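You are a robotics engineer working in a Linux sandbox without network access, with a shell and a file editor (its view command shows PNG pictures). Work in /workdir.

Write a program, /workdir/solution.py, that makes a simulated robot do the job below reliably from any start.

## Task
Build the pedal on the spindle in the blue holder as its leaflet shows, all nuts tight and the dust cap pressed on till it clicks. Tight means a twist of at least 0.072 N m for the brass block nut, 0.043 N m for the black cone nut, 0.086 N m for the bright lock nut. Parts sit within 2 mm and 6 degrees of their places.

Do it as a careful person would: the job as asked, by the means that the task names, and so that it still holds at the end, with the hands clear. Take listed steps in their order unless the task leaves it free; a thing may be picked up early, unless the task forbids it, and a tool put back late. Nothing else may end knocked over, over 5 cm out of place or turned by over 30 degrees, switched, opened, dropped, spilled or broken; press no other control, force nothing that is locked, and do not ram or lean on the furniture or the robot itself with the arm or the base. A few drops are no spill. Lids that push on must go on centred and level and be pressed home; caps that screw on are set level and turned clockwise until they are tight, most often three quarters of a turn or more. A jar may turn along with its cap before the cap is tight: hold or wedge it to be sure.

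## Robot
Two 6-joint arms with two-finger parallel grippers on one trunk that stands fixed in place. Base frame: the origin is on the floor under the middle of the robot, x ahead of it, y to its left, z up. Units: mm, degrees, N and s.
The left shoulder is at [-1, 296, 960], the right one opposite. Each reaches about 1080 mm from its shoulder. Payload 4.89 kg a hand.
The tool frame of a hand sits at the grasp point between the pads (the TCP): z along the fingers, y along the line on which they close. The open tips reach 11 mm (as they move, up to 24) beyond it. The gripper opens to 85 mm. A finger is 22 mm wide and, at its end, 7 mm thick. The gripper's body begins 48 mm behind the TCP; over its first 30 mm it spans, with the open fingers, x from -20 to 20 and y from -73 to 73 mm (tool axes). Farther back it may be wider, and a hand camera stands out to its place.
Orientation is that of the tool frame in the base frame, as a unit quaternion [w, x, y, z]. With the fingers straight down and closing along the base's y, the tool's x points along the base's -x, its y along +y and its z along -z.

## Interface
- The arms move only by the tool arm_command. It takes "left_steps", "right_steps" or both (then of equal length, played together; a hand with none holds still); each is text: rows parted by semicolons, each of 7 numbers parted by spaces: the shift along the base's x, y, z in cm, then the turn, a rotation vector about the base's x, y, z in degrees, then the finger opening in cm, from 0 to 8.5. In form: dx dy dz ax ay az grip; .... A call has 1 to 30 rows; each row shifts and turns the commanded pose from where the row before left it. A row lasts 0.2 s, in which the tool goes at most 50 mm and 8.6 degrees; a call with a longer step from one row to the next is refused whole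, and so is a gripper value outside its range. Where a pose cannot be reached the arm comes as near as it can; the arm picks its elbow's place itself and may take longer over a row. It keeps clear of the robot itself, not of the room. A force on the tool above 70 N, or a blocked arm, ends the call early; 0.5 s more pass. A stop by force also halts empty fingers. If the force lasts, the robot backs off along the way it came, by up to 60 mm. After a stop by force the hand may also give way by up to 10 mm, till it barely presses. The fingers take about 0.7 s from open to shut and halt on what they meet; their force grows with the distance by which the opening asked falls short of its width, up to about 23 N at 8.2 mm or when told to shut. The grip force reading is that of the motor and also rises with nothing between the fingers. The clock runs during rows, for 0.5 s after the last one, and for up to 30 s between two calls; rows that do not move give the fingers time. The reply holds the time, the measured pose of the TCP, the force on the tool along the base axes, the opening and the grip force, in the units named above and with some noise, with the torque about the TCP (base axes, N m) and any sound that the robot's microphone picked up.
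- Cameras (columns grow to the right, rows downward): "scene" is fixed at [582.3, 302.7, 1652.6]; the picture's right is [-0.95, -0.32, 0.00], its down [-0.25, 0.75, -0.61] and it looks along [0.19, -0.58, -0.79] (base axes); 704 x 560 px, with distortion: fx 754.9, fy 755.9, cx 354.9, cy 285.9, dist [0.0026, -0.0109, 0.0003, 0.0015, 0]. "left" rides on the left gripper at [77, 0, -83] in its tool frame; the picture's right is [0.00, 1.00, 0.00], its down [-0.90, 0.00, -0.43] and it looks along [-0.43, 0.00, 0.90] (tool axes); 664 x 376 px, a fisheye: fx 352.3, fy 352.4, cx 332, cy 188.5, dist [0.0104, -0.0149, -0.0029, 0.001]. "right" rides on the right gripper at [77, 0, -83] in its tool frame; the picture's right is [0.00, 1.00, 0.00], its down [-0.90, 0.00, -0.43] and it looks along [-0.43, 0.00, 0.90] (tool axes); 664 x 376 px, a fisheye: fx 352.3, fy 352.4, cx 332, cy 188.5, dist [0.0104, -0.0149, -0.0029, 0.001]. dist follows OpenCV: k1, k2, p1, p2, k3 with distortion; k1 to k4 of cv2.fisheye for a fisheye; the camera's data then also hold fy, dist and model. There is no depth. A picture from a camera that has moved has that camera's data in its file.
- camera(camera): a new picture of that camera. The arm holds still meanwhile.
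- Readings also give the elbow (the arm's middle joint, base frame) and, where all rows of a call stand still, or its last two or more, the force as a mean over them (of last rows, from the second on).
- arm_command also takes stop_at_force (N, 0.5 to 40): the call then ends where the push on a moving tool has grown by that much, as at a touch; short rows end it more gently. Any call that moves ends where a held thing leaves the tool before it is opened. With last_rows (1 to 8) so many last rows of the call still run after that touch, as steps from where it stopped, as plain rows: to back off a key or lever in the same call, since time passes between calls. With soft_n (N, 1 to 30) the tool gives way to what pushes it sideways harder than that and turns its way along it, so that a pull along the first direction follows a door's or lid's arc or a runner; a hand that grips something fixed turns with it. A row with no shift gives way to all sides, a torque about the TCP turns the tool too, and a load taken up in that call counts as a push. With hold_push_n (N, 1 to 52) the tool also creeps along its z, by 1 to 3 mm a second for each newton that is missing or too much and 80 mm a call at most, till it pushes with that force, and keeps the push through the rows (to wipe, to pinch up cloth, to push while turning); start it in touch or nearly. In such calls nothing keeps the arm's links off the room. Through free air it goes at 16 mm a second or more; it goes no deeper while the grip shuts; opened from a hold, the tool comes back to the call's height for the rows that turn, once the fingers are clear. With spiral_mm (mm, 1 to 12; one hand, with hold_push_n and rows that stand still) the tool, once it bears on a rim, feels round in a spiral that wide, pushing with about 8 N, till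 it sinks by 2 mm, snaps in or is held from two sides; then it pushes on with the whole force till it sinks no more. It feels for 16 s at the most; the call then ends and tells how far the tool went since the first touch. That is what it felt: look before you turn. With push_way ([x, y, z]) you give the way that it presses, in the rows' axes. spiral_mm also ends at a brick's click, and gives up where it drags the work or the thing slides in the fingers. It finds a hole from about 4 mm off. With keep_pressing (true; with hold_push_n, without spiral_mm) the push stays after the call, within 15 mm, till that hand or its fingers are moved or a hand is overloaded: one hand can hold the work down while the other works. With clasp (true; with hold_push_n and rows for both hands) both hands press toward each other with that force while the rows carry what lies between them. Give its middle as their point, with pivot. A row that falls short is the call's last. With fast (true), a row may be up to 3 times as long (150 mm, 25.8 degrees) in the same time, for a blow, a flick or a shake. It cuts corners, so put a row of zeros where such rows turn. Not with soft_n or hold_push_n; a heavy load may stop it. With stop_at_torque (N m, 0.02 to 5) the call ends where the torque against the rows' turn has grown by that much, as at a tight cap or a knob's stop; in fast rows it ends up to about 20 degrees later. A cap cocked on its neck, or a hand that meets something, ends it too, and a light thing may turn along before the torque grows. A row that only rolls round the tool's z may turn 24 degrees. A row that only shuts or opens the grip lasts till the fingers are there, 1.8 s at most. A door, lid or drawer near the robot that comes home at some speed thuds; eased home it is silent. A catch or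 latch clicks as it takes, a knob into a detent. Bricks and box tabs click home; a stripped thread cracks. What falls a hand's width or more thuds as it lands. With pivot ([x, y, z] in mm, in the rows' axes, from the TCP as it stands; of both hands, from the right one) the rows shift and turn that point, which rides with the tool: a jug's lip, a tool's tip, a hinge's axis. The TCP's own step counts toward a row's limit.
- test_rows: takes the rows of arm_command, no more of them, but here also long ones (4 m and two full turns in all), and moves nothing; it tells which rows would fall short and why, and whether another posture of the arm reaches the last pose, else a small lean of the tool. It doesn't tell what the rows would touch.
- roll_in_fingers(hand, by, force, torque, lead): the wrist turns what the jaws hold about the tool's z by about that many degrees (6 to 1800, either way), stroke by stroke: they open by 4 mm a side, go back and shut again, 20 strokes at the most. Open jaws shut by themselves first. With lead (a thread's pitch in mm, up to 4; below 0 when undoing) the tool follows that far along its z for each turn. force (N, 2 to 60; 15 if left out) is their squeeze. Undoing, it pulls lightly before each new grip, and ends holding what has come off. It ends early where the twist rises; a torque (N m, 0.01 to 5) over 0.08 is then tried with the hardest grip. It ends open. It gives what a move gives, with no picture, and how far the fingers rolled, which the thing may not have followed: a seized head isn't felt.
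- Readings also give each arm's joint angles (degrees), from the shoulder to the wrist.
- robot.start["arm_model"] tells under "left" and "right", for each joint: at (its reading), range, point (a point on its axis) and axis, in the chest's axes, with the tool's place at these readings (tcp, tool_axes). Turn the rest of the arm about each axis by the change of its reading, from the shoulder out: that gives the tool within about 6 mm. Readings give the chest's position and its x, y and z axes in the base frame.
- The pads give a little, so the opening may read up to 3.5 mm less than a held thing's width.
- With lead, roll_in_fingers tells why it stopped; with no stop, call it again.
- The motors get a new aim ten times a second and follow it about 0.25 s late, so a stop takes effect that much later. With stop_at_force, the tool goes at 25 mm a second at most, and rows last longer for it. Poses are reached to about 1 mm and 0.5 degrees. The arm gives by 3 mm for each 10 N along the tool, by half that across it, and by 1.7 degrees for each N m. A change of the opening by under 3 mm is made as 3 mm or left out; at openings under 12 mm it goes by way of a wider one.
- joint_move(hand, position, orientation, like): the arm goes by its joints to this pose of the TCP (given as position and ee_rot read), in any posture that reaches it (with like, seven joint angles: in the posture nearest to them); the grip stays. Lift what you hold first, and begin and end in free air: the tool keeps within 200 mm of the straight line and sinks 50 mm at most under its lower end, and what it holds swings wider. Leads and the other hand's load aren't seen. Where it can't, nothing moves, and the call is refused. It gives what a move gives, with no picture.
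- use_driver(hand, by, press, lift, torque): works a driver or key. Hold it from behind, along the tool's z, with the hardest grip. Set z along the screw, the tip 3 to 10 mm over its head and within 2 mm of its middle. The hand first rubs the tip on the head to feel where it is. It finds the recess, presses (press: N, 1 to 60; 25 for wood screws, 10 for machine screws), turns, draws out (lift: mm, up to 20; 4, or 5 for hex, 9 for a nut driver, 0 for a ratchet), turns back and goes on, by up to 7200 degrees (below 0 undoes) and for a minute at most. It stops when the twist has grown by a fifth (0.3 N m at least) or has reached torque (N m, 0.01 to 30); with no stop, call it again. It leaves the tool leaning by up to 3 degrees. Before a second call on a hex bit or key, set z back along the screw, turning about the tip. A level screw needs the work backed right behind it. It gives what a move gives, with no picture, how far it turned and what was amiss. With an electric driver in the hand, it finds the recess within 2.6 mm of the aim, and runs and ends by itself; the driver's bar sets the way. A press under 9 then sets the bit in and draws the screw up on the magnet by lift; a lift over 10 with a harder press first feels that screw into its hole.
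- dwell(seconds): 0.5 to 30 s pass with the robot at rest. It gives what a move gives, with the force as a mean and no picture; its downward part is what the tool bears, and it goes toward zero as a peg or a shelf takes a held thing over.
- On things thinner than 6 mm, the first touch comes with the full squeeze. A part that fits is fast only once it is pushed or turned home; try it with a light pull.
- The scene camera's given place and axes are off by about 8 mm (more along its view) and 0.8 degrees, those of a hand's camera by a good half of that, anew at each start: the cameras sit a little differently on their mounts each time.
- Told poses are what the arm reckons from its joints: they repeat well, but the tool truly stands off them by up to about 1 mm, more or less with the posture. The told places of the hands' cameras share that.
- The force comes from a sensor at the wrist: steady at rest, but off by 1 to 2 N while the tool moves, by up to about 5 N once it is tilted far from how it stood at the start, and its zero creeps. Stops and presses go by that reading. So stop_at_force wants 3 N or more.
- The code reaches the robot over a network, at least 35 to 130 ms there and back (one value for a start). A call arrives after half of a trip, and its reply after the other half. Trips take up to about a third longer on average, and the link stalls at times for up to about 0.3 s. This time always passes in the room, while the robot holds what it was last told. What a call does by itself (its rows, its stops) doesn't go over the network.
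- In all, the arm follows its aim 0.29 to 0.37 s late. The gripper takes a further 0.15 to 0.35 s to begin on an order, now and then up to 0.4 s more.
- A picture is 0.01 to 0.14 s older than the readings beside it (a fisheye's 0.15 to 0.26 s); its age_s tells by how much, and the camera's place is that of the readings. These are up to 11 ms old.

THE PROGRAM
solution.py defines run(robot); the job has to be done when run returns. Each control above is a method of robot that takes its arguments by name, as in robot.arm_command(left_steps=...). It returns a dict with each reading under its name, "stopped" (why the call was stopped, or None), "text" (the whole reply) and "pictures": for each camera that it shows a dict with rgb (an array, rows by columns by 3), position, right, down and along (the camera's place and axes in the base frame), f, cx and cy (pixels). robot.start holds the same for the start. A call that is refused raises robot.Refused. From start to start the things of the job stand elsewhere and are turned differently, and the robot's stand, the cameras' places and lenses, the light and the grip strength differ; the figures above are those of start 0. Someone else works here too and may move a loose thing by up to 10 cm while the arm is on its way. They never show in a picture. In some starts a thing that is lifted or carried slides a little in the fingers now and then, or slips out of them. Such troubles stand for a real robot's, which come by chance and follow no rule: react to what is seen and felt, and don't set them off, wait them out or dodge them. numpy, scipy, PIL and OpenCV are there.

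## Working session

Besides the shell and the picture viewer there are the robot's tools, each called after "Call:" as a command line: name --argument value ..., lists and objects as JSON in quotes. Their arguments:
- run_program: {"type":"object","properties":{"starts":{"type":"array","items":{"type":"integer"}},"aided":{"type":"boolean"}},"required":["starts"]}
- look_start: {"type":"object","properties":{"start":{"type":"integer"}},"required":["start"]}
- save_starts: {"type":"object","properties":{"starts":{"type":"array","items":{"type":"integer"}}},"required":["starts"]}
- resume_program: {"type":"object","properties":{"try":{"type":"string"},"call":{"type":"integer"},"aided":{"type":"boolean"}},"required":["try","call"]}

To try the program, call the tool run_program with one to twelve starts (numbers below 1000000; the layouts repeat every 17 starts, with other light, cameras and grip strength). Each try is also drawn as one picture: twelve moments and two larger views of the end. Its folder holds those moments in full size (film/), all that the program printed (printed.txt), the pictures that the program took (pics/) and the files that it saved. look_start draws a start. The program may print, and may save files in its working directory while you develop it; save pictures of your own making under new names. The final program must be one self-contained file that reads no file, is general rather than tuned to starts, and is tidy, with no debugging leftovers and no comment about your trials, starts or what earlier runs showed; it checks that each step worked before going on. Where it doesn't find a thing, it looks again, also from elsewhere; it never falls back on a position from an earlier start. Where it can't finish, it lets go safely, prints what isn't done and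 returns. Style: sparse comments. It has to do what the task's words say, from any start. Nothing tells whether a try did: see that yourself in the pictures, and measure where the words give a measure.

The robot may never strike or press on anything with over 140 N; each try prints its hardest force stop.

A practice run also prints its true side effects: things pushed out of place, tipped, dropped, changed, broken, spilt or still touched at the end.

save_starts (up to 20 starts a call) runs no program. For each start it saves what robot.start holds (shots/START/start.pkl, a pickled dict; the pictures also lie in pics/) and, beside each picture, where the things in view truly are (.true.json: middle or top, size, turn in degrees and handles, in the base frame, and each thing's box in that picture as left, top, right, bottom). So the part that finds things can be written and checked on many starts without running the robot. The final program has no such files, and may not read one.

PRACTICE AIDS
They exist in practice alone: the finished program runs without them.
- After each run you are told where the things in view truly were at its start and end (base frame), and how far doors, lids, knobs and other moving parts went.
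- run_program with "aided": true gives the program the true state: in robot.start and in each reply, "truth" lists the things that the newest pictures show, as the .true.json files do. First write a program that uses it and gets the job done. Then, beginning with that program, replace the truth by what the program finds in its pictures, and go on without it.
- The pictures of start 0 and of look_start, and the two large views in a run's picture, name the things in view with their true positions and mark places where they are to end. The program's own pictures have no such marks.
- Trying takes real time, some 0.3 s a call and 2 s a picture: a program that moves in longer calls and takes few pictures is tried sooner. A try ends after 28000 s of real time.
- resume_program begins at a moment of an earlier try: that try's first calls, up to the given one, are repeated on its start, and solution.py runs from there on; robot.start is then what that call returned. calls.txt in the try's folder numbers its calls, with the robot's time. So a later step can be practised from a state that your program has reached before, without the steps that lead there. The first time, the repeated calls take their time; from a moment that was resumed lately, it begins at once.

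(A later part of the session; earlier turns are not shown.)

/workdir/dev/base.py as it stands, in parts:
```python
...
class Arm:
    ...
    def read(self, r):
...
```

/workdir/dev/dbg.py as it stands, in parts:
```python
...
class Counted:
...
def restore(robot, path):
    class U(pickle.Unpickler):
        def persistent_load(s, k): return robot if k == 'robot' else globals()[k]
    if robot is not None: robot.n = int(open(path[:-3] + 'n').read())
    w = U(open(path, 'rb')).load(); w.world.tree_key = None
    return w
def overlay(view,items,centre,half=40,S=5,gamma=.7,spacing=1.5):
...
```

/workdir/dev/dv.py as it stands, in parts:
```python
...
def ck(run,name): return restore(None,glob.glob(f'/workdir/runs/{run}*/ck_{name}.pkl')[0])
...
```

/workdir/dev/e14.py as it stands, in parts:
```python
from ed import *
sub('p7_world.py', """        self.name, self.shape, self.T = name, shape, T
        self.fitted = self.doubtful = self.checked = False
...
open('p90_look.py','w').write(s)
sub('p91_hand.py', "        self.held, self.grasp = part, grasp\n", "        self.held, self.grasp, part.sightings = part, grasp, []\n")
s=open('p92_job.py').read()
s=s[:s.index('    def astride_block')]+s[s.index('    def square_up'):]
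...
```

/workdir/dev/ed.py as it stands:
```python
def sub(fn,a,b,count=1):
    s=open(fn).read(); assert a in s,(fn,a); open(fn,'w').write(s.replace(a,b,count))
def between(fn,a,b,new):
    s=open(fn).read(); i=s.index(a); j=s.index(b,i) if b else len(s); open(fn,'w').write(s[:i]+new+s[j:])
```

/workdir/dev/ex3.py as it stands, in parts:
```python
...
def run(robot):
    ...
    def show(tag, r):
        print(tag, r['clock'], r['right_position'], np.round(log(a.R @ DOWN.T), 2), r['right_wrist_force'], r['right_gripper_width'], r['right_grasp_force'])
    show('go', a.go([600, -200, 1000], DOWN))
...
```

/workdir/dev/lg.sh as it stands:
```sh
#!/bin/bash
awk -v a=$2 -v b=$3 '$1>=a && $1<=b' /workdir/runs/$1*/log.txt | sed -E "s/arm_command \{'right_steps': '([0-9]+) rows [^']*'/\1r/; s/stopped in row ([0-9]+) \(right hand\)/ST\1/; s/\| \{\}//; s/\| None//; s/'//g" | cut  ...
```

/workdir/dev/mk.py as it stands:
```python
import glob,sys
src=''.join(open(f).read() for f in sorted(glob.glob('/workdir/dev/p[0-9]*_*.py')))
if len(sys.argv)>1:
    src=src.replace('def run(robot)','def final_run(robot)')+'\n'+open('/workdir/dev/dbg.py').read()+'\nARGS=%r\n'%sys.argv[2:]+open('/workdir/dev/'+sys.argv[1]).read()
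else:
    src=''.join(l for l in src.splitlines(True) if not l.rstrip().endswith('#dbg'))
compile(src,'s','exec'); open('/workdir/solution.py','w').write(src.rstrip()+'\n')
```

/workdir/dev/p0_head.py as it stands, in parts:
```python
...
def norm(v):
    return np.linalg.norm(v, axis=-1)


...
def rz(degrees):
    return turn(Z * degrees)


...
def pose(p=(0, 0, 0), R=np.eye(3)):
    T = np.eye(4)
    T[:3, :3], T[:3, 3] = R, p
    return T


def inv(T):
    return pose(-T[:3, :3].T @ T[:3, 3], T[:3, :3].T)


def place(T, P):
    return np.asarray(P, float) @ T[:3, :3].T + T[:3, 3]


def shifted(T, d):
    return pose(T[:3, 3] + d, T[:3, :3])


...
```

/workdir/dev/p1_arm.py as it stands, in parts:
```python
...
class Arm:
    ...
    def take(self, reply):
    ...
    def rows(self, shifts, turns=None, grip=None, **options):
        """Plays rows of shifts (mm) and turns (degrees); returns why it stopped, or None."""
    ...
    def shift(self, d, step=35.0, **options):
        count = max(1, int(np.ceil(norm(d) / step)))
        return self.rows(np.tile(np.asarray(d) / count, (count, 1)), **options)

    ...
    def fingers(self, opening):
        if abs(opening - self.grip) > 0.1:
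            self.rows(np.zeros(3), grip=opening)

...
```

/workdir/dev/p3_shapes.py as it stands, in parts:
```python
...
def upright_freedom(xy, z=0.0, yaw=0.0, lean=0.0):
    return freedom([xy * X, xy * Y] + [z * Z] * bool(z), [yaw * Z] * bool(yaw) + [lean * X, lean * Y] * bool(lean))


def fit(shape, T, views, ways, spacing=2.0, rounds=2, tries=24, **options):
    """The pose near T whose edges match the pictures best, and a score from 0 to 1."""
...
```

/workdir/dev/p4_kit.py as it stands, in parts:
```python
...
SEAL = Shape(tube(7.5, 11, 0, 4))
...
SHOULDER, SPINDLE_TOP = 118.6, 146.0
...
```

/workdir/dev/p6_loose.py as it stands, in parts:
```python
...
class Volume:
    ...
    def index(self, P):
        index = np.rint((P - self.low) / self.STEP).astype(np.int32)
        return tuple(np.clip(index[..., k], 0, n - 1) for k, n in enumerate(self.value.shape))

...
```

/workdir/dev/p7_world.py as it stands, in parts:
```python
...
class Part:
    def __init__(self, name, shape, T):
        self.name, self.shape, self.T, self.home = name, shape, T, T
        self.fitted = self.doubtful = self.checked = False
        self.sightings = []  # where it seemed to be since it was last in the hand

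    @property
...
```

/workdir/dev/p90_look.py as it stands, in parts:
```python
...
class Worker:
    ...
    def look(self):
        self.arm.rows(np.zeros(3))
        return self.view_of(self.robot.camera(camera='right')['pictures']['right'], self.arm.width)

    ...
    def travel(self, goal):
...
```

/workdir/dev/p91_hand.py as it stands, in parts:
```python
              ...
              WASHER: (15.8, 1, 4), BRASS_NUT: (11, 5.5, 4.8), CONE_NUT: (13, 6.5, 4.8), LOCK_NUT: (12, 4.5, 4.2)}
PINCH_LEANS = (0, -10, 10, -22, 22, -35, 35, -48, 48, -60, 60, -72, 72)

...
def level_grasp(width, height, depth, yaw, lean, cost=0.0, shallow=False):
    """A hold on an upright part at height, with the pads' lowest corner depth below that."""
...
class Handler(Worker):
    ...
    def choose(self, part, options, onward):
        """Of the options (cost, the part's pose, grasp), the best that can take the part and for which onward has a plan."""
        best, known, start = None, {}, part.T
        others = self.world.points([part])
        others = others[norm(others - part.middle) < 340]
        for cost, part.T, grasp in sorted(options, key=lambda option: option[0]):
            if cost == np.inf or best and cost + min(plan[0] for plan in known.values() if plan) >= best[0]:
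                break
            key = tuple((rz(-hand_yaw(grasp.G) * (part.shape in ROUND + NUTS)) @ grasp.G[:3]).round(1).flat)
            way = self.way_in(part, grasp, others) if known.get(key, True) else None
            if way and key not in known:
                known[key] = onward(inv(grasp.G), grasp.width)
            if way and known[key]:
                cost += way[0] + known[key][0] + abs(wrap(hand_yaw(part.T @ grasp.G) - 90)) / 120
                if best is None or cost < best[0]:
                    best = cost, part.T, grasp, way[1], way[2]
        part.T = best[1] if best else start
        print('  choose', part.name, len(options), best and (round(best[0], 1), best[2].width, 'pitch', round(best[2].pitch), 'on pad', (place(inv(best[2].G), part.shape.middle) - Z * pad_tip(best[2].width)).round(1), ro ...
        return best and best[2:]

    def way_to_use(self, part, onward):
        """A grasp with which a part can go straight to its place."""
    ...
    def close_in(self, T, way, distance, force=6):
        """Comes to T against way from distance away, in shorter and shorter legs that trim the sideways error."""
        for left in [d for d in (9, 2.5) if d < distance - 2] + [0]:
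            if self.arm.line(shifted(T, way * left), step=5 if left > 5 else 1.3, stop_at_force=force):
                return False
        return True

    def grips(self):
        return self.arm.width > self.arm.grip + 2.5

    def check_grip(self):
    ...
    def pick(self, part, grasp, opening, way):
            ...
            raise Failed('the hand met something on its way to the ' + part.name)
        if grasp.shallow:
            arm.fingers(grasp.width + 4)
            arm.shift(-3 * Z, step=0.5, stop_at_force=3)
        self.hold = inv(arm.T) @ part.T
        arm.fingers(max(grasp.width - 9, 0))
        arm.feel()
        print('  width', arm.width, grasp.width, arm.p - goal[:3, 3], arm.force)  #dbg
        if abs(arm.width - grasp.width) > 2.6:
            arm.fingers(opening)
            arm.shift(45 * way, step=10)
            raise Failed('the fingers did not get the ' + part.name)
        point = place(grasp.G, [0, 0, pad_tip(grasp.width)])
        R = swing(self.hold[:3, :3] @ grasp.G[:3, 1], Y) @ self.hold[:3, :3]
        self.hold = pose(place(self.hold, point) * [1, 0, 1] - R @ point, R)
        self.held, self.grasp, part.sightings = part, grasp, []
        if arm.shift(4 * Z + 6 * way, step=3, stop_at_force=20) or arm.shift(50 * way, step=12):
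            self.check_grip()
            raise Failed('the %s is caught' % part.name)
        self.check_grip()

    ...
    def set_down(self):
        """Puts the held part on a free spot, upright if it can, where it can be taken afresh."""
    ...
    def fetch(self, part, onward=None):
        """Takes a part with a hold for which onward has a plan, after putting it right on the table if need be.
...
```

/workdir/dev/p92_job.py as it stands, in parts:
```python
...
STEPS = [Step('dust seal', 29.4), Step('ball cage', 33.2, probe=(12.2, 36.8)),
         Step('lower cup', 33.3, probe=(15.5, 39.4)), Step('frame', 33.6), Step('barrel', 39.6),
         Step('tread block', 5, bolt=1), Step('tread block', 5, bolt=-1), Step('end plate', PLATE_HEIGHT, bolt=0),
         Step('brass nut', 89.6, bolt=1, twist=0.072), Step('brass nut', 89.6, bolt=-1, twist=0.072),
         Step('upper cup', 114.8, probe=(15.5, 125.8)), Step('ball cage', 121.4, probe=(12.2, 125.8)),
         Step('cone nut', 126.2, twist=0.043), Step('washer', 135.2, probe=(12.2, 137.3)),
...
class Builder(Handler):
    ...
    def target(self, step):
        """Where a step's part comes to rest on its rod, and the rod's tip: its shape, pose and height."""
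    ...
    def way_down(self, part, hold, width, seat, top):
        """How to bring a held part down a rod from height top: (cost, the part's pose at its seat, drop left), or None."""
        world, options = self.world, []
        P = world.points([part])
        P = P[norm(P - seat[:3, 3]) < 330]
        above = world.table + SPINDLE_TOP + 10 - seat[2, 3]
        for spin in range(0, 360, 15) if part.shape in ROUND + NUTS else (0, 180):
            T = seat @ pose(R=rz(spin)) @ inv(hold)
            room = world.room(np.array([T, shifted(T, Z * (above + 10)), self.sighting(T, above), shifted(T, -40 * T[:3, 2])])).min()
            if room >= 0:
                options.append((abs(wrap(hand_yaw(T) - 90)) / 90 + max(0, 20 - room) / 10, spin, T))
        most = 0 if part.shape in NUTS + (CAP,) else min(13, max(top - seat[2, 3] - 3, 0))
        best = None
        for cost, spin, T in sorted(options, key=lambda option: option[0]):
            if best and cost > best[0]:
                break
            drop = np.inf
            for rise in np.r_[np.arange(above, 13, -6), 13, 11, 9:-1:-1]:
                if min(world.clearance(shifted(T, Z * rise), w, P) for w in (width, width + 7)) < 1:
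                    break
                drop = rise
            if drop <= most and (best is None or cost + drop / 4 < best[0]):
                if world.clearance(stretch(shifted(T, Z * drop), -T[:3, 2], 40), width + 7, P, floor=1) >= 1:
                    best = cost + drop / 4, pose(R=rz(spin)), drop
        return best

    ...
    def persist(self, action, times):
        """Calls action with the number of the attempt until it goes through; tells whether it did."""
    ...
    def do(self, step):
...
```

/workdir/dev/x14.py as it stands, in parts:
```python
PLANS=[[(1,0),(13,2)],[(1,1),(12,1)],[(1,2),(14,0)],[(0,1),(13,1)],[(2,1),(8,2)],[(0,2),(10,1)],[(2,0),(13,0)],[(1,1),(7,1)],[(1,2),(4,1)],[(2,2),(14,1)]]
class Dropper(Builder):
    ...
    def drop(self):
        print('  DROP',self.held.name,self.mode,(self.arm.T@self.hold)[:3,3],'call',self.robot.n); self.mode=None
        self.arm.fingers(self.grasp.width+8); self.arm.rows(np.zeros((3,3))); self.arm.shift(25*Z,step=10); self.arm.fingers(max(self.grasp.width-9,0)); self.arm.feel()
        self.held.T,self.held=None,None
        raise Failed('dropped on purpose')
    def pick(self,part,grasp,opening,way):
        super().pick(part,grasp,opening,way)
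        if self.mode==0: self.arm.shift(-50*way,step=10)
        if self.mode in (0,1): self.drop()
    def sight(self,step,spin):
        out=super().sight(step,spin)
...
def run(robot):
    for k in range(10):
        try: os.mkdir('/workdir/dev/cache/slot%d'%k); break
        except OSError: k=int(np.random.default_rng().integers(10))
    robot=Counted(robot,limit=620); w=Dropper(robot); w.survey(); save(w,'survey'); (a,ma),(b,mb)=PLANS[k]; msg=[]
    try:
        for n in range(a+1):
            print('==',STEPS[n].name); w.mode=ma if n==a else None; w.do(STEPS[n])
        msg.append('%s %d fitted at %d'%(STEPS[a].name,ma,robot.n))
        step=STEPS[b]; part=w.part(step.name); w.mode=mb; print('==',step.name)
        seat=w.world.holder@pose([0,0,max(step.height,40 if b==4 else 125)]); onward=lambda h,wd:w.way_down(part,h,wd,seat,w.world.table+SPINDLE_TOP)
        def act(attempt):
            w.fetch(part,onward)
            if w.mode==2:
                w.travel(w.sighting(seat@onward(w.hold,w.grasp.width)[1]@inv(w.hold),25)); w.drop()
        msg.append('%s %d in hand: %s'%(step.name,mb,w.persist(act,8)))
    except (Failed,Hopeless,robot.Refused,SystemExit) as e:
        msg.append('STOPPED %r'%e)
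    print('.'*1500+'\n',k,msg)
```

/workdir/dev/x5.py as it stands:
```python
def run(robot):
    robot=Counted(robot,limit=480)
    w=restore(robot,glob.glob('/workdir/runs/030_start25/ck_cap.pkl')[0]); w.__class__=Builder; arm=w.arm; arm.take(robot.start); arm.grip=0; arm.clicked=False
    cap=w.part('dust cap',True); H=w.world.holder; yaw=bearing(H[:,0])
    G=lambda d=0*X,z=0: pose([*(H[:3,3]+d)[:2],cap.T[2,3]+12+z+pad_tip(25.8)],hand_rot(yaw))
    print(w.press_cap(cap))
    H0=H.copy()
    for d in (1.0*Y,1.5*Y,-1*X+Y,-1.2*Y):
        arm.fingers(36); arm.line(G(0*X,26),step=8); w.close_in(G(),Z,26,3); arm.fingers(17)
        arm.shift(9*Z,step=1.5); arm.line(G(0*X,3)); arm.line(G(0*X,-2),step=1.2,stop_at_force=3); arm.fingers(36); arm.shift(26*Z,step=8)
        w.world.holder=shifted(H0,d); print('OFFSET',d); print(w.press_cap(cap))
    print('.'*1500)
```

```bash
cd /workdir/dev; cat > e17.py <<'E'
from ed import *
sub('p7_world.py', "        self.sightings = []  # where it seemed to be since it was last in the hand\n",
 "        self.sightings, self.misses = [], []  # since it was last held: where it seemed to be, and the grasps that failed\n")
sub('p91_hand.py', "        self.held, self.grasp, part.sightings = part, grasp, []\n", "        self.held, self.grasp, part.sightings, part.misses = part, grasp, [], []\n")
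sub('p91_hand.py', """        if abs(arm.width - grasp.width) > 2.6:
""", """        if abs(arm.width - grasp.width) > 2.6:
            part.misses.append(grasp)
""")
sub('p91_hand.py', """        others = others[norm(others - part.middle) < 340]
        for cost, part.T""", """        others = others[norm(others - part.middle) < 340]
        options = [(cost + 12 * sum(abs(miss.pitch - grasp.pitch) < 9 for miss in part.misses), T, grasp) for cost, T, grasp in options]
        for cost, part.T""")
sub('p92_job.py', "min(13, max(top - seat[2, 3] - 3, 0))", "min(70 if part.shape is SEAL else 13, max(top - seat[2, 3] - 3, 0))")
E
python e17.py; cat > t_80.py <<'E'
from dv import *
w=ck('070_start80','survey')
for p in w.world.parts: p.misses=[]
part=w.part('dust seal'); seat,_,_,top=w.target(STEPS[0]); on=lambda h,wd:w.way_down(part,h,wd,seat,top)
plan=w.way_to_use(part,on); print('home drop',on(inv(plan[0].G),22)[2])
part.T=pose([797,-416.6,740.3])
for _ in range(5):
    plan=w.way_to_use(part,on); print('drop',on(inv(plan[0].G),22)[2]); part.misses.append(plan[0])
E
timeout 400 python t_80.py; cat > x15.py <<'E'
def run(robot):
    robot=Counted(robot,limit=330)
    w=restore(robot,'/workdir/runs/070_start80/ck_survey.pkl'); w.__class__=Builder; w.arm=Arm(robot,'right'); w.arm.clicked=False
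    for p in w.world.parts: p.misses=[]
    part=w.part('dust seal'); part.T,part.doubtful=pose([797,-416.6,740.3]),True
    w.do(STEPS[0]); print('DONE')
E
sed -n 1,200p p1_arm.py | sed -n '/^class Arm/,/def fingers/p'; bash lg.sh 070_start80 92 99 120
```

```text
class Arm:
    def __init__(self, robot, side):
        self.robot, self.side = robot, side
        self.kin, self.clicked = Kinematics(robot.start, side), False
        self.take(robot.start)
        self.grip = min(self.width, 85.0)

    def take(self, reply):
        s = self.side
        w, x, y, z = reply[s + '_ee_rot']
        self.T = pose(reply[s + '_position'], Rot.from_quat([x, y, z, w]).as_matrix())
        self.width = reply[s + '_gripper_width']
        self.force = np.array(reply.get(s + '_mean force', reply[s + '_wrist_force']), float)
        self.moment = np.array(reply[s + '_moment'], float)
        self.joints = reply[s + '_joint angles']
        heard = ' '.join(line for line in reply['text'].splitlines() if line.startswith('heard'))
        for sound in re.findall('snap|click|pop', heard):
            self.clicked = sound != 'pop'
        return reply.get('stopped')

    @property
    def p(self):
        return self.T[:3, 3].copy()

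    def rows(self, shifts, turns=None, grip=None, **options):
        """Plays rows of shifts (mm) and turns (degrees); returns why it stopped, or None."""
        if grip is not None:
            self.grip = float(np.clip(grip, 0, 85))
        shifts = np.reshape(shifts, (-1, 3))
        turns = np.zeros_like(shifts) if turns is None else np.reshape(turns, (-1, 3))
        table = np.column_stack([shifts / 10, turns, np.full(len(shifts), self.grip / 10)])
        for first in range(0, len(table), 30):
            text = '; '.join(' '.join('%.4f' % v for v in row) for row in table[first:first + 30])
            stopped = self.take(self.robot.arm_command(**{self.side + '_steps': text}, **options))
            if stopped:
                return stopped
        return None

    def follow(self, poses, **options):
        turns = turn_of(poses[1:, :3, :3] @ poses[:-1, :3, :3].transpose(0, 2, 1))
        return self.rows(np.diff(poses[:, :3, 3], axis=0), turns, **options)

    def line(self, T, step=35.0, **options):
        return self.follow(self.kin.path(self.T, T, step), **options)

    def shift(self, d, step=35.0, **options):
        count = max(1, int(np.ceil(norm(d) / step)))
        return self.rows(np.tile(np.asarray(d) / count, (count, 1)), **options)

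    def spin(self, degrees, step=23.5, **options):
        """Turns the upright hand about itself, anticlockwise as seen from above."""
        count = max(1, int(np.ceil(abs(degrees) / step)))
        return self.rows(np.zeros((count, 3)), np.tile(Z * degrees / count, (count, 1)), **options)

    def fingers(self, opening):
92 146.5 1r} -> p [724.8, -331.9, 920.2] w 29.9 F [0.34, -0.68, 1.02] M [0.1, 0.05, -0.02]  | {heard: thud}
93 147.8 3r} -> p [724.8, -331.8, 920.2] w 29.9 F [0.41, -0.52, 0.89] M [0.09, 0.02, -0.01]  
94 149.2 3r} -> p [725.3, -331.8, 944.9] w 29.9 F [0.5, -0.4, 0.6] M [0.06, 0.1, -0.06]  
95 150.5 1r} -> p [725.3, -331.8, 944.8] w 13.3 F [0.66, -0.67, 0.71] M [0.13, 0.12, -0.08]  
96 151.6 2r} -> p [725.3, -331.8, 944.8] w 13.3 F [0.64, -0.67, 0.7] M [0.09, 0.12, -0.09]  
97 152.8 2r} -> p [725.3, -331.8, 944.8] w 13.3 F [0.66, -0.66, 0.67] M [0.11, 0.09, -0.06]  
98 154.5 1r} -> p [725.3, -331.8, 944.8] w 85.0 F [0.64, -0.67, 0.68] M [0.11, 0.08, -0.05]  
99 158.5 16r} -> p [449.5, -250.0, 1119.3] w 85.0 F [0.7, -0.5, 1.1] M [0.07, 0.14, 0.0]  Traceback (most recent call last):
  File "/workdir/dev/t_80.py", line 2, in <module>
    w=ck('070_start80','survey')
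  File "/workdir/dev/dv.py", line 69, in ck
    def ck(run,name): return restore(None,glob.glob(f'/workdir/runs/{run}*/ck_{name}.pkl')[0])
                             ~~~~~~~^^^^^^^^^^^^^^^^^^^^^^^^^^^^^^^^^^^^^^^^^^^^^^^^^^^^^^^^^^
  File "dbg.py", line 41, in restore
    w = U(open(path, 'rb')).load(); w.world.tree_key = None
  File "dbg.py", line 39, in persistent_load
    def persistent_load(s, k): return robot if k == 'robot' else globals()[k]
                                                                 ~~~~~~~~~^^^
KeyError: 'Dropper'
```

```bash
cd /workdir/dev; sed -i '1a import dv; dv.Dropper=Builder' t_80.py; sed -i '1i Dropper=Builder' x15.py; sed -i "s/w.arm=Arm(robot,'right'); /w.arm.take(robot.start); w.arm.grip=13; /" x15.py; timeout 400 python t_80.py && python mk.py x15.py
```

```text
  choose dust seal 312 (0.8, 22, 'pitch', -35, 'on pad', array([-7.5, -0. , -2.4]), 83, 32, array([0., 0., 1.]))
home drop 3.0
  choose dust seal 312 (28.0, 22, 'pitch', 0, 'on pad', array([ 0.,  0., -1.]), 90, 32, array([0., 0., 1.]))
drop 60.60000000000002
  choose dust seal 312 (28.2, 22, 'pitch', -10, 'on pad', array([-8.7,  0. , -0.6]), 90, 32, array([0., 0., 1.]))
drop 54.60000000000002
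  choose dust seal 312 (30.9, 22, 'pitch', -26, 'on pad', array([-10. ,   0. ,  -0.6]), -150, 32, array([0., 0., 1.]))
drop 48.60000000000002
  choose dust seal 312 (20.3, 22, 'pitch', -38, 'on pad', array([-10.2,   0. ,  -0.7]), -30, 32, array([0., 0., 1.]))
drop 0.0
  choose dust seal 312 (40.0, 22, 'pitch', 0, 'on pad', array([ 0.,  0., -1.]), 90, 32, array([0., 0., 1.]))
drop 60.60000000000002
```

Call:
resume_program --try "070_start80" --call 97

```text
start 80: the program crashed; ended at 673 s after 330 calls; force stops 0; side effects: none; picture: runs/071_start80/film.png
truly, at the start (base frame, mm): dust seal middle [592.0, -637.0, 759.0], turned -82.0 degrees; ball cage middle [583.0, -572.0, 759.0], turned -82.0 degrees; ball cage middle [698.0, -490.0, 759.0], turned -82.0 degrees; pedal cup middle [655.0, -628.0, 762.0], turned -82.0 degrees; pedal cup middle [645.0, -563.0, 758.0], turned -82.0 degrees; pedal cage frame middle [837.0, -344.0, 790.0], turned -62.0 degrees; chrome barrel middle [696.0, -246.0, 792.0], turned -91.0 degrees; tread block middle [564.0, -412.0, 781.0], turned 18.0 degrees; tread block middle [619.0, -289.0, 781.0], turned -169.0 degrees; outer end plate middle [769.0, -151.0, 759.0], turned -91.0 degrees; spindle washer middle [716.0, -619.0, 758.0], turned -82.0 degrees; brass block nut middle [644.0, -118.0, 761.0], turned -91.0 degrees; brass block nut middle [643.0, -178.0, 761.0], turned -91.0 degrees; black cone nut middle [707.0, -555.0, 761.0], turned -82.0 degrees; bright lock nut middle [779.0, -600.0, 760.0], turned -82.0 degrees; black dust cap middle [536.0, -293.0, 752.0], turned 78.0 degrees
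truly, at the end (base frame, mm): dust seal middle [797.0, -416.0, 742.0], turned 22.0 degrees; ball cage middle [583.0, -572.0, 759.0], turned -82.0 degrees; ball cage middle [698.0, -490.0, 759.0], turned -82.0 degrees; pedal cup middle [655.0, -628.0, 762.0], turned -82.0 degrees; pedal cup middle [645.0, -563.0, 758.0], turned -82.0 degrees; pedal cage frame middle [837.0, -344.0, 790.0], turned -62.0 degrees; chrome barrel middle [696.0, -246.0, 792.0], turned -91.0 degrees; tread block middle [564.0, -412.0, 781.0], turned 18.0 degrees; tread block middle [619.0, -289.0, 781.0], turned -169.0 degrees; outer end plate middle [769.0, -151.0, 759.0], turned -91.0 degrees; spindle washer middle [716.0, -619.0, 758.0], turned -82.0 degrees; brass block nut middle [644.0, -118.0, 761.0], turned -91.0 degrees; brass block nut middle [643.0, -178.0, 761.0], turned -91.0 degrees; black cone nut middle [707.0, -555.0, 761.0], turned -82.0 degrees; bright lock nut middle [779.0, -600.0, 760.0], turned -82.0 degrees; black dust cap middle [536.0, -293.0, 752.0], turned 78.0 degrees
  inspect dust seal [ 797.32 -416.71  742.3 ] [ 0.32 -0.11 -0.  ] tilt 0.0 [0.66] 0.65
  choose dust seal 312 (28.0, 22, 'pitch', 0, 'on pad', array([ 0.,  0., -1.]), 90, 32, array([0., 0., 1.]))
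  pre dust seal [-0.15 -0.31  0.  ] 0.74
  width 14.0 22 [ 0.93  0.31 -0.75] [ 0.81 -0.59  1.24]
Trying again: the fingers did not get the dust seal
  inspect dust seal [ 797.65 -416.58  741.67] [ 0.48  0.44 -0.63] tilt 0.8 [0.69] 0.69
  choose dust seal 312 (28.9, 22, 'pitch', -10, 'on pad', array([-8.7,  0. , -0.6]), 90, 32, array([0., 0., 1.]))
  pre dust seal [ 0.   -0.21  0.  ] 0.72
  width 14.4 22 [-0.28 -0.04 -0.24] [-0.26  0.16  1.71]
Trying again: the fingers did not get the dust seal
  inspect dust seal [ 797.14 -416.7   742.3 ] [-0.52  0.09  0.63] tilt 0.0 [0.67] 0.65
  choose dust seal 312 (30.9, 22, 'pitch', -26, 'on pad', array([-10. ,   0. ,  -0.6]), -150, 32, array([0., 0., 1.]))
  pre dust seal [-0.15 -0.04  0.  ] 0.66
  width 14.8 22 [-0.43  0.79 -0.88] [-0.01  1.04  5.89]
Trying again: the fingers did not get the dust seal
  inspect dust seal [ 797.32 -415.82  742.3 ] [0.33 0.91 0.  ] tilt 0.0 [0.61] 0.61
  home 0.49 0.29
  dropped [(0.83, [797.0, -416.0, 742.0], 0.68), (0.29, [664.0, 55.0, 744.0], 0.2), (0.26, [662.0, 30.0, 741.0], 0.28), (0.24, [666.0, 117.0, 740.0], 0.26), (0.21, [649.0, 129.0, 743.0], 0.2), (0.21, [765.0, 128.0, 742.0], 0.13), (0.2, [887.0, -57.0, 741.0], 0.22), (0.18, [731.0, 126.0, 743.0], 0.14)]
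  inspect dust seal [ 796.99 -415.77  742.3 ] [-0.19  0.18  0.56] tilt 0.0 [0.67] 0.63
  choose dust seal 312 (20.3, 22, 'pitch', -38, 'on pad', array([-10.2,   0. ,  -0.7]), -30, 32, array([0., 0., 1.]))
  pre dust seal [0.08 0.07 0.  ] 0.76
  width 14.8 22 [ 0.25  0.05 -0.71] [-1.45 -0.17 -0.25]
Trying again: the fingers did not get the dust seal
  inspect dust seal [ 797.36 -415.6   742.3 ] [0.29 0.11 0.  ] tilt 0.0 [0.62] 0.62
  home 0.49 0.3
  dropped [(0.84, [797.0, -416.0, 742.0], 0.67), (0.29, [659.0, 57.0, 733.0], 0.23), (0.25, [666.0, 34.0, 740.0], 0.28), (0.23, [665.0, 114.0, 741.0], 0.29), (0.2, [764.0, 127.0, 743.0], 0.13), (0.2, [625.0, -6.0, 746.0], 0.06), (0.19, [950.0, 133.0, 736.0], 0.04), (0.19, [887.0, -57.0, 741.0], 0.22)]
  inspect dust seal [ 797.11 -415.74  742.3 ] [-0.01 -0.09  0.16] tilt 0.0 [0.64] 0.65
  inspect dust seal [ 797.26 -415.57  742.3 ] [0.19 0.13 0.  ] tilt 0.0 [0.67] 0.66
  inspect dust seal [ 590.24 -637.34  759.56] [-1.69 -1.43  0.26] tilt 8.0 [0.26, 0.26] 0.26
call or time limit
```

```bash
cd /workdir/dev; cat > x16.py <<'E'
Dropper=Builder
def run(robot):
    robot=Counted(robot,limit=130)
    w=restore(robot,'/workdir/runs/070_start80/ck_survey.pkl'); w.__class__=Builder; arm=w.arm; arm.take(robot.start); arm.grip=13
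    part=w.part('dust seal'); part.T=pose([797.2,-416.9,740.3]); ims=[]
    def snap(label):
        v=w.look(); im=overlay(v,[],place(arm.T,[0,0,23]),70,2.0); cv2.putText(im,label,(3,14),0,.45,(0,255,255)); ims.append(im)
        print(label,arm.width,arm.p[2].round(1),arm.force,robot.last['right_grasp_force']); return v
    for lean,shut,push in ((0,13,0),(0,19.5,0),(0,13,10),(-38,19.5,10)):
        G=pose(R=rz(90 if lean==0 else -30))@level_grasp(22,1.8,0.8,0,lean).G
        arm.fingers(32); w.travel(shifted(part.T@G,45*Z))
        part.T,s=fit(SEAL,part.T,[w.look()],upright_freedom(1.5),1.1); print(part.T[:3,3],s)
        w.close_in(part.T@G,Z,45); arm.fingers(26); arm.shift(-3*Z,step=.5,stop_at_force=3)
        if push: arm.rows(np.zeros((5,3)),hold_push_n=push,push_way=[0,0,-1]); print(' pushed',arm.p[2],arm.force)
        arm.fingers(shut); snap('%d shut %g push %d'%(lean,shut,push))
        arm.shift(12*Z,step=3); snap('lifted')
        arm.shift(-9*Z,step=2,stop_at_force=3); arm.fingers(32); arm.shift(30*Z,step=10)
    cv2.imwrite('exp.png',np.vstack([np.hstack(ims[0::2]),np.hstack(ims[1::2])]))
E
python mk.py x16.py
```

```text
(no output)
```

Call:
resume_program --try "070_start80" --call 97

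```text
start 80: the program ran to its end; ended at 244 s after 71 calls; force stops 0; side effects: none; picture: runs/072_start80/film.png
truly, at the start (base frame, mm): dust seal middle [592.0, -637.0, 759.0], turned -82.0 degrees; ball cage middle [583.0, -572.0, 759.0], turned -82.0 degrees; ball cage middle [698.0, -490.0, 759.0], turned -82.0 degrees; pedal cup middle [655.0, -628.0, 762.0], turned -82.0 degrees; pedal cup middle [645.0, -563.0, 758.0], turned -82.0 degrees; pedal cage frame middle [837.0, -344.0, 790.0], turned -62.0 degrees; chrome barrel middle [696.0, -246.0, 792.0], turned -91.0 degrees; tread block middle [564.0, -412.0, 781.0], turned 18.0 degrees; tread block middle [619.0, -289.0, 781.0], turned -169.0 degrees; outer end plate middle [769.0, -151.0, 759.0], turned -91.0 degrees; spindle washer middle [716.0, -619.0, 758.0], turned -82.0 degrees; brass block nut middle [644.0, -118.0, 761.0], turned -91.0 degrees; brass block nut middle [643.0, -178.0, 761.0], turned -91.0 degrees; black cone nut middle [707.0, -555.0, 761.0], turned -82.0 degrees; bright lock nut middle [779.0, -600.0, 760.0], turned -82.0 degrees; black dust cap middle [536.0, -293.0, 752.0], turned 78.0 degrees
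truly, at the end (base frame, mm): dust seal middle [797.0, -416.0, 742.0], turned 16.0 degrees; ball cage middle [583.0, -572.0, 759.0], turned -82.0 degrees; ball cage middle [698.0, -490.0, 759.0], turned -82.0 degrees; pedal cup middle [655.0, -628.0, 762.0], turned -82.0 degrees; pedal cup middle [645.0, -563.0, 758.0], turned -82.0 degrees; pedal cage frame middle [837.0, -344.0, 790.0], turned -62.0 degrees; chrome barrel middle [696.0, -246.0, 792.0], turned -91.0 degrees; tread block middle [564.0, -412.0, 781.0], turned 18.0 degrees; tread block middle [619.0, -289.0, 781.0], turned -169.0 degrees; outer end plate middle [769.0, -151.0, 759.0], turned -91.0 degrees; spindle washer middle [716.0, -619.0, 758.0], turned -82.0 degrees; brass block nut middle [644.0, -118.0, 761.0], turned -91.0 degrees; brass block nut middle [643.0, -178.0, 761.0], turned -91.0 degrees; black cone nut middle [707.0, -555.0, 761.0], turned -82.0 degrees; bright lock nut middle [779.0, -600.0, 760.0], turned -82.0 degrees; black dust cap middle [536.0, -293.0, 752.0], turned 78.0 degrees
[ 796.98 -416.97  740.3 ] 0.728423575790026
0 shut 13 push 0 14.4 764.2 [ 0.42 -0.65  1.57] 2.6
lifted 14.4 775.5 [ 0.39 -0.17 -0.3 ] 2.6
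[ 796.89 -416.95  740.3 ] 0.7190779125483883
0 shut 19.5 push 0 20.5 764.4 [ 0.21 -0.49  0.85] 1.7
lifted 19.1 775.8 [ 0.39 -0.2  -0.24] 0.0
[ 797.09 -416.71  740.3 ] 0.7304282820775414
 pushed 763.9 [-1.19  0.22  9.03]
0 shut 13 push 10 14.4 764.4 [-2.89 -0.01 10.58] 3.9
lifted 14.0 771.0 [-0.27 -0.45 -0.6 ] 2.3
[ 797.38 -416.27  740.3 ] 0.7506588122544453
 pushed 765.5 [-1.32  0.81  8.85]
-38 shut 19.5 push 10 19.1 765.7 [-0.36 -0.45  9.93] 0.2
lifted 19.1 773.4 [-1.25  0.42 -1.52] 0.1
```

View /workdir/runs/072_start80/exp.png

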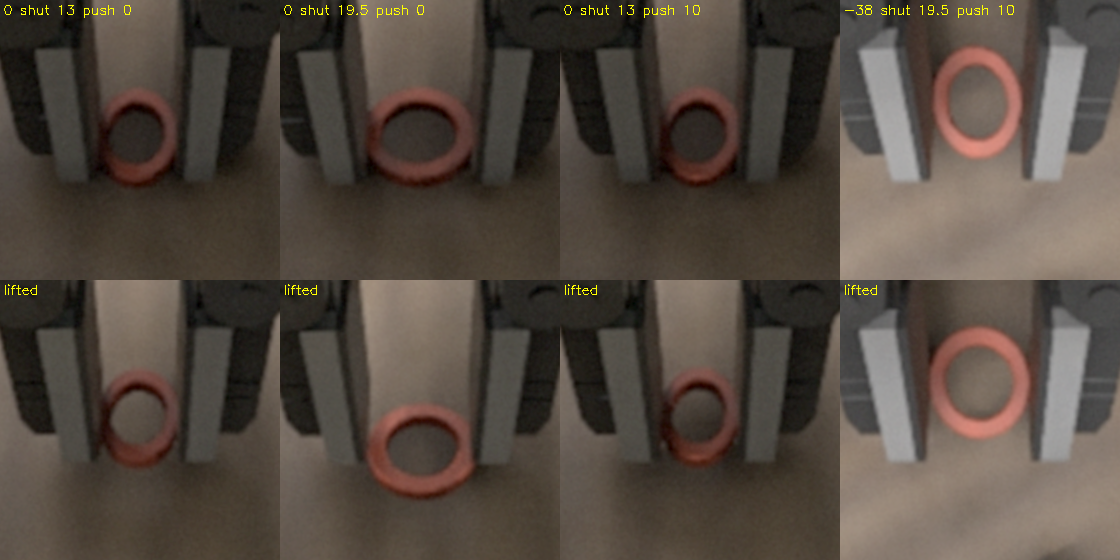

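```bash
cd /workdir/dev; cat > e18.py <<'E'
from ed import *
sub('p91_hand.py', """        return self.arm.width > self.arm.grip + 2.5
""", """        return self.arm.width > self.arm.grip + (SQUASHED if self.held.shape is SEAL else 2.5)
""")
sub('p91_hand.py', """        if abs(arm.width - grasp.width) > 2.6:
""", """        if not (arm.grip + SQUASHED if shape is SEAL else grasp.width - 2.6) <= arm.width <= grasp.width + 2.6:
""")
sub('p91_hand.py', """PINCH_LEANS = (""", """SQUASHED = 0.75  # how little the soft seal may hold the fingers back
PINCH_LEANS = (""")
E
python e18.py; grep -n "grips()" p*_*.py; sed -i 's/limit=330/limit=150/' x15.py; python mk.py x15.py
```

```text
p91_hand.py:237:        if not self.grips():
p91_hand.py:376:        if self.held and not self.grips():
p91_hand.py:385:        if self.held and not self.grips():
p92_job.py:190:        if part.shape is CAP and self.grips():
```

Call:
resume_program --try "070_start80" --call 97

```text
start 80: the program ran to its end; ended at 234 s after 42 calls; force stops 0; side effects: none; picture: runs/073_start80/film.png
truly, at the start (base frame, mm): dust seal middle [592.0, -637.0, 759.0], turned -82.0 degrees; ball cage middle [583.0, -572.0, 759.0], turned -82.0 degrees; ball cage middle [698.0, -490.0, 759.0], turned -82.0 degrees; pedal cup middle [655.0, -628.0, 762.0], turned -82.0 degrees; pedal cup middle [645.0, -563.0, 758.0], turned -82.0 degrees; pedal cage frame middle [837.0, -344.0, 790.0], turned -62.0 degrees; chrome barrel middle [696.0, -246.0, 792.0], turned -91.0 degrees; tread block middle [564.0, -412.0, 781.0], turned 18.0 degrees; tread block middle [619.0, -289.0, 781.0], turned -169.0 degrees; outer end plate middle [769.0, -151.0, 759.0], turned -91.0 degrees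; spindle washer middle [716.0, -619.0, 758.0], turned -82.0 degrees; brass block nut middle [644.0, -118.0, 761.0], turned -91.0 degrees; brass block nut middle [643.0, -178.0, 761.0], turned -91.0 degrees; black cone nut middle [707.0, -555.0, 761.0], turned -82.0 degrees; bright lock nut middle [779.0, -600.0, 760.0], turned -82.0 degrees; black dust cap middle [536.0, -293.0, 752.0], turned 78.0 degrees
truly, at the end (base frame, mm): dust seal middle [725.0, -365.0, 772.0], turned 37.0 degrees; ball cage middle [583.0, -572.0, 759.0], turned -82.0 degrees; ball cage middle [698.0, -490.0, 759.0], turned -82.0 degrees; pedal cup middle [655.0, -628.0, 762.0], turned -82.0 degrees; pedal cup middle [645.0, -563.0, 758.0], turned -82.0 degrees; pedal cage frame middle [837.0, -344.0, 790.0], turned -62.0 degrees; chrome barrel middle [696.0, -246.0, 792.0], turned -91.0 degrees; tread block middle [564.0, -412.0, 781.0], turned 18.0 degrees; tread block middle [619.0, -289.0, 781.0], turned -169.0 degrees; outer end plate middle [769.0, -151.0, 759.0], turned -91.0 degrees; spindle washer middle [716.0, -619.0, 758.0], turned -82.0 degrees; brass block nut middle [644.0, -118.0, 761.0], turned -91.0 degrees; brass block nut middle [643.0, -178.0, 761.0], turned -91.0 degrees; black cone nut middle [707.0, -555.0, 761.0], turned -82.0 degrees; bright lock nut middle [779.0, -600.0, 760.0], turned -82.0 degrees; black dust cap middle [536.0, -293.0, 752.0], turned 78.0 degrees
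  inspect dust seal [ 797.21 -416.65  742.3 ] [ 0.21 -0.05 -0.  ] tilt 0.0 [0.67] 0.67
  choose dust seal 312 (28.0, 22, 'pitch', 0, 'on pad', array([ 0.,  0., -1.]), 90, 32, array([0., 0., 1.]))
  pre dust seal [-0.03 -0.17  0.  ] 0.75
  width 14.4 22 [-0.28 -0.38 -0.85] [-1.51 -0.45  3.85]
  inhand [-0.85 -0.51  0.  ] [0. 0.] 0.37 [-0.2  -0.53  0.  ] [ 7. -0.] 0.43
  rod 28 [0.13 0.93] 0.56
  lower 87.8 end 90.0 [0.22 0.21] [ 0.  -0.1  0.3]
  seal [ 0.08 -0.93 -0.22] 0.7 147.0 0.67
DONE
```

```bash
cd /workdir/dev; mkdir -p old/v15; cp p*_*.py old/v15/
python - <<'E'
s=open('x14.py').read()
s=s.replace(s.splitlines()[0],"PLANS=[[(0,3),(13,3)],[(0,3),(10,3)],[(13,3),(4,3)],[(10,3),(14,3)],[(7,3),(12,3)],[(4,3),(13,3)],[(15,3),(7,3)],[(12,3),(10,3)],[(0,3),(14,3)],[(8,3),(15,3)]]")
s=s.replace("        if self.mode in (0,1): self.drop()\n","""        if self.mode==3:
            f=np.random.default_rng().uniform(.25,.7); T=self.arm.T.copy(); T[:2,3]+=f*(self.world.holder[:2,3]-T[:2,3]); T[2,3]=max(T[2,3]+40,self.world.table+175); self.travel(T)
        if self.mode in (0,1,3): self.drop()
""")
a=s.index("    try:\n        for n in range(a+1)"); b=s.index("    except (Failed,Hopeless")
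s=s[:a]+'''    try:
        for n,mode in PLANS[k]:
            step=STEPS[n]; part=w.part(step.name); w.mode=mode; print('==',step.name)
            if n==0:
                w.do(step); msg.append('seal fitted'); continue
            seat=w.world.holder@pose([0,0,40 if n==4 else 125]); onward=lambda h,wd:w.way_down(part,h,wd,seat,w.world.table+SPINDLE_TOP)
            msg.append('%s in hand: %s at %d'%(step.name,w.persist(lambda _:w.fetch(part,onward),5),robot.n))
            if w.held and n==a: w.set_down()
'''+s[b:]
s=s.replace("limit=620","limit=480").replace("print('.'*1500+'\\n',k,msg)","print(' '*1500+'\\n',k,msg)")
open('x17.py','w').write(s)
E
rm -rf cache/slot*; python mk.py x17.py
```

```text
(no output)
```

Call:
run_program --starts '[79,81,82,84,86,88,89,90,92,95]' --aided true

```text
start 79: the program ran to its end; ended at 698 s after 480 calls; force stops 0; side effects: none; picture: runs/074_start79/film.png
truly, at the start (base frame, mm): dust seal middle [670.0, -620.0, 759.0], turned -86.0 degrees; ball cage middle [665.0, -555.0, 759.0], turned -86.0 degrees; ball cage middle [786.0, -482.0, 759.0], turned -86.0 degrees; pedal cup middle [733.0, -616.0, 762.0], turned -86.0 degrees; pedal cup middle [728.0, -551.0, 758.0], turned -86.0 degrees; pedal cage frame middle [648.0, -300.0, 790.0], turned 174.0 degrees; chrome barrel middle [754.0, -256.0, 792.0], turned -90.0 degrees; tread block middle [605.0, -400.0, 781.0], turned -63.0 degrees; tread block middle [901.0, -395.0, 781.0], turned 124.0 degrees; outer end plate middle [824.0, -158.0, 759.0], turned -90.0 degrees; spindle washer middle [794.0, -612.0, 758.0], turned -86.0 degrees; brass block nut middle [698.0, -129.0, 761.0], turned -90.0 degrees; brass block nut middle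 [699.0, -189.0, 761.0], turned -90.0 degrees; black cone nut middle [790.0, -547.0, 761.0], turned -86.0 degrees; bright lock nut middle [859.0, -598.0, 760.0], turned -86.0 degrees; black dust cap middle [830.0, -348.0, 752.0], turned -2.0 degrees
truly, at the end (base frame, mm): dust seal middle [670.0, -620.0, 759.0], turned -86.0 degrees; ball cage middle [665.0, -555.0, 759.0], turned -86.0 degrees; ball cage middle [786.0, -482.0, 759.0], turned -86.0 degrees; pedal cup middle [732.0, -616.0, 762.0], turned -86.0 degrees; pedal cup middle [619.0, -526.0, 750.0], turned 35.0 degrees; pedal cage frame middle [648.0, -300.0, 790.0], turned 174.0 degrees; chrome barrel middle [754.0, -256.0, 792.0], turned -90.0 degrees; tread block middle [605.0, -400.0, 781.0], turned -63.0 degrees; tread block middle [901.0, -395.0, 781.0], turned 124.0 degrees; outer end plate middle [824.0, -158.0, 759.0], turned -90.0 degrees; spindle washer middle [794.0, -612.0, 758.0], turned -86.0 degrees; brass block nut middle [698.0, -129.0, 761.0], turned -90.0 degrees; brass block nut middle [699.0, -189.0, 761.0], turned -90.0 degrees; black cone nut middle [545.0, -141.0, 744.0], turned 90.0 degrees; bright lock nut middle [859.0, -598.0, 760.0], turned -86.0 degrees; black dust cap middle [830.0, -348.0, 752.0], turned -2.0 degrees

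  inspect upper cup [ 631.81 -523.07  753.83] [-7.12 -1.49 -0.25] tilt 178.1 [0.38, 0.17, 0.29] 0.38
  home 0.4 0.16
  dropped [(0.75, [632.0, -523.0, 746.0], 0.4), (0.15, [993.0, 2.0, 755.0], 0.3), (0.12, [994.0, 40.0, 755.0], 0.27), (0.08, [730.0, -551.0, 754.0], 0.24), (0.08, [1059.0, 42.0, 751.0], 0.29), (0.08, [1128.0, 116.0, 738.0], 0.17), (0.07, [938.0, -44.0, 749.0], 0.28), (0.06, [710.0, 104.0, 751.0], 0.3)]
  inspect upper cup [ 631.52 -523.03  754.22] [-0.    0.05  8.41] tilt 178.2 [0.38, 0.43, 0.38] 0.43
  choose upper cup 0 None
  choose upper cup 2248 (21.2, 11.8, 'pitch', -134, 'on pad', array([11.6,  0. ,  2.2]), -165, 21.8, array([0., 0., 1.]))
  pre upper cup [-0.29 -0.37  0.  ] 0.47
  width 3.5 11.8 [0.87 0.23 0.36] [-1.61  1.72  0.32]
Trying again: the fingers did not get the upper cup
  inspect upper cup [ 623.57 -525.57  751.13] [-7.66 -2.16 -3.09] tilt 155.1 [0.1, 0.09, 0.24] 0.24
                                                                                                                                                                                                                                                                                                                                                                                                                                                                                                                                                                                                                                                                                                                                                                                                                                                                                                                                                                                                                                                                                                                                                                                                                                                                                                                                                                                                                                                                                                                                           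                 
 7 ['cone nut in hand: True at 218', "STOPPED SystemExit('call or time limit')"]

start 81: the program ran to its end; ended at 531 s after 365 calls; force stops 0; side effects: pd lock is still touched; picture: runs/074_start81/film.png
truly, at the start (base frame, mm): dust seal middle [517.0, -509.0, 759.0], turned -92.0 degrees; ball cage middle [519.0, -444.0, 759.0], turned -92.0 degrees; ball cage middle [646.0, -382.0, 759.0], turned -92.0 degrees; pedal cup middle [580.0, -510.0, 762.0], turned -92.0 degrees; pedal cup middle [582.0, -446.0, 758.0], turned -92.0 degrees; pedal cage frame middle [837.0, -91.0, 753.0], turned -102.0 degrees; chrome barrel middle [627.0, -153.0, 792.0], turned -85.0 degrees; tread block middle [460.0, -10.0, 781.0], turned -80.0 degrees; tread block middle [488.0, -146.0, 752.0], turned 75.0 degrees; outer end plate middle [688.0, -50.0, 759.0], turned -85.0 degrees; spindle washer middle [642.0, -512.0, 758.0], turned -92.0 degrees; brass block nut middle [561.0, -31.0, 761.0], turned -85.0 degrees; brass block nut middle [567.0, -91.0, 761.0], turned -85.0 degrees; black cone nut middle [644.0, -447.0, 761.0], turned -92.0 degrees; bright lock nut middle [708.0, -504.0, 760.0], turned -92.0 degrees; black dust cap middle [760.0, -276.0, 752.0], turned 125.0 degrees
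truly, at the end (base frame, mm): dust seal middle [625.0, -264.0, 772.0], turned -125.0 degrees; ball cage middle [520.0, -443.0, 759.0], turned -92.0 degrees; ball cage middle [646.0, -382.0, 759.0], turned -92.0 degrees; pedal cup middle [581.0, -510.0, 762.0], turned -92.0 degrees; pedal cup middle [583.0, -445.0, 758.0], turned -92.0 degrees; pedal cage frame middle [837.0, -91.0, 753.0], turned -102.0 degrees; chrome barrel middle [627.0, -153.0, 792.0], turned -85.0 degrees; tread block middle [460.0, -10.0, 781.0], turned -80.0 degrees; tread block middle [488.0, -146.0, 752.0], turned 75.0 degrees; outer end plate middle [688.0, -50.0, 759.0], turned -85.0 degrees; spindle washer middle [642.0, -512.0, 758.0], turned -92.0 degrees; brass block nut middle [561.0, -31.0, 761.0], turned -85.0 degrees; brass block nut middle [567.0, -91.0, 761.0], turned -85.0 degrees; black cone nut middle [644.0, -447.0, 761.0], turned -92.0 degrees; bright lock nut middle [439.0, -269.0, 804.0], turned 173.0 degrees; black dust cap middle [760.0, -276.0, 752.0], turned 125.0 degrees
-4.0, 757.0], 0.13), (0.21, [207.0, -32.0, 747.0], 0.25), (0.2, [789.0, 110.0, 747.0], 0.18), (0.19, [583.0, -17.0, 755.0], 0.12), (0.18, [780.0, 0.0, 757.0], 0.15)]
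  inspect lock nut [ 708.34 -443.09  754.29] [0.   0.25 0.62] tilt 89.9 [0.48, 0.49] 0.49
  choose lock nut 0 None
  choose lock nut 186 (9.5, 13.799999999999999, 'pitch', 68, 'on pad', array([-3.6, -0. , -1.6]), 33, 23.799999999999997, array([0., 0., 1.]))
  pre lock nut [-0.14  0.27  0.  ] 0.49
  width 14.1 13.799999999999999 [ 0.36 -0.37 -0.19] [ 1.81  0.94 -1.02]
  inhand [-0.36  0.43  0.  ] [0. 0.] 0.73 [-0.38  0.43  0.  ] [0.3 0. ] 0.73
  set [-0.13 -0.35  0.19] tilt 45.0 0.0
  inspect lock nut [ 438.53 -269.33  743.  ] [-1.45 -4.4   0.  ] tilt 0.0 [0.63] 0.64
  choose lock nut 96 (1.7, 12, 'pitch', -35, 'on pad', array([-8.7,  0. , -1. ]), 116, 22, array([0., 0., 1.]))
  pre lock nut [ 0.16 -0.19  0.  ] 0.71
  width 11.8 12 [-0.02  0.13  0.26] [-1.68  1.08 -1.17]
                                                                                                                                                                                                                                                                                                                                                                                                                                                                                                                                                                                                                                                                                                                                                                                                                                                                                                                                                                                                                                                                                                                                                                                                                                                                                                                                                                                                                                                                                                                                                            
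 8 ['seal fitted', 'lock nut in hand: True at 365']

start 82: the program ran to its end; ended at 487 s after 347 calls; force stops 0; side effects: pd washer is still touched; picture: runs/074_start82/film.png
truly, at the start (base frame, mm): dust seal middle [566.0, -582.0, 759.0], turned -102.0 degrees; ball cage middle [580.0, -518.0, 759.0], turned -102.0 degrees; ball cage middle [716.0, -480.0, 759.0], turned -102.0 degrees; pedal cup middle [628.0, -595.0, 762.0], turned -102.0 degrees; pedal cup middle [642.0, -531.0, 758.0], turned -102.0 degrees; pedal cage frame middle [550.0, -380.0, 751.0], turned -109.0 degrees; chrome barrel middle [540.0, -299.0, 792.0], turned -69.0 degrees; tread block middle [774.0, -337.0, 781.0], turned 45.0 degrees; tread block middle [359.0, -217.0, 751.0], turned -88.0 degrees; outer end plate middle [570.0, -183.0, 759.0], turned -69.0 degrees; spindle washer middle [689.0, -607.0, 758.0], turned -102.0 degrees; brass block nut middle [443.0, -200.0, 761.0], turned -69.0 degrees; brass block nut middle [464.0, -256.0, 761.0], turned -69.0 degrees; black cone nut middle [702.0, -544.0, 761.0], turned -102.0 degrees; bright lock nut middle [754.0, -611.0, 760.0], turned -102.0 degrees; black dust cap middle [763.0, -386.0, 752.0], turned 74.0 degrees
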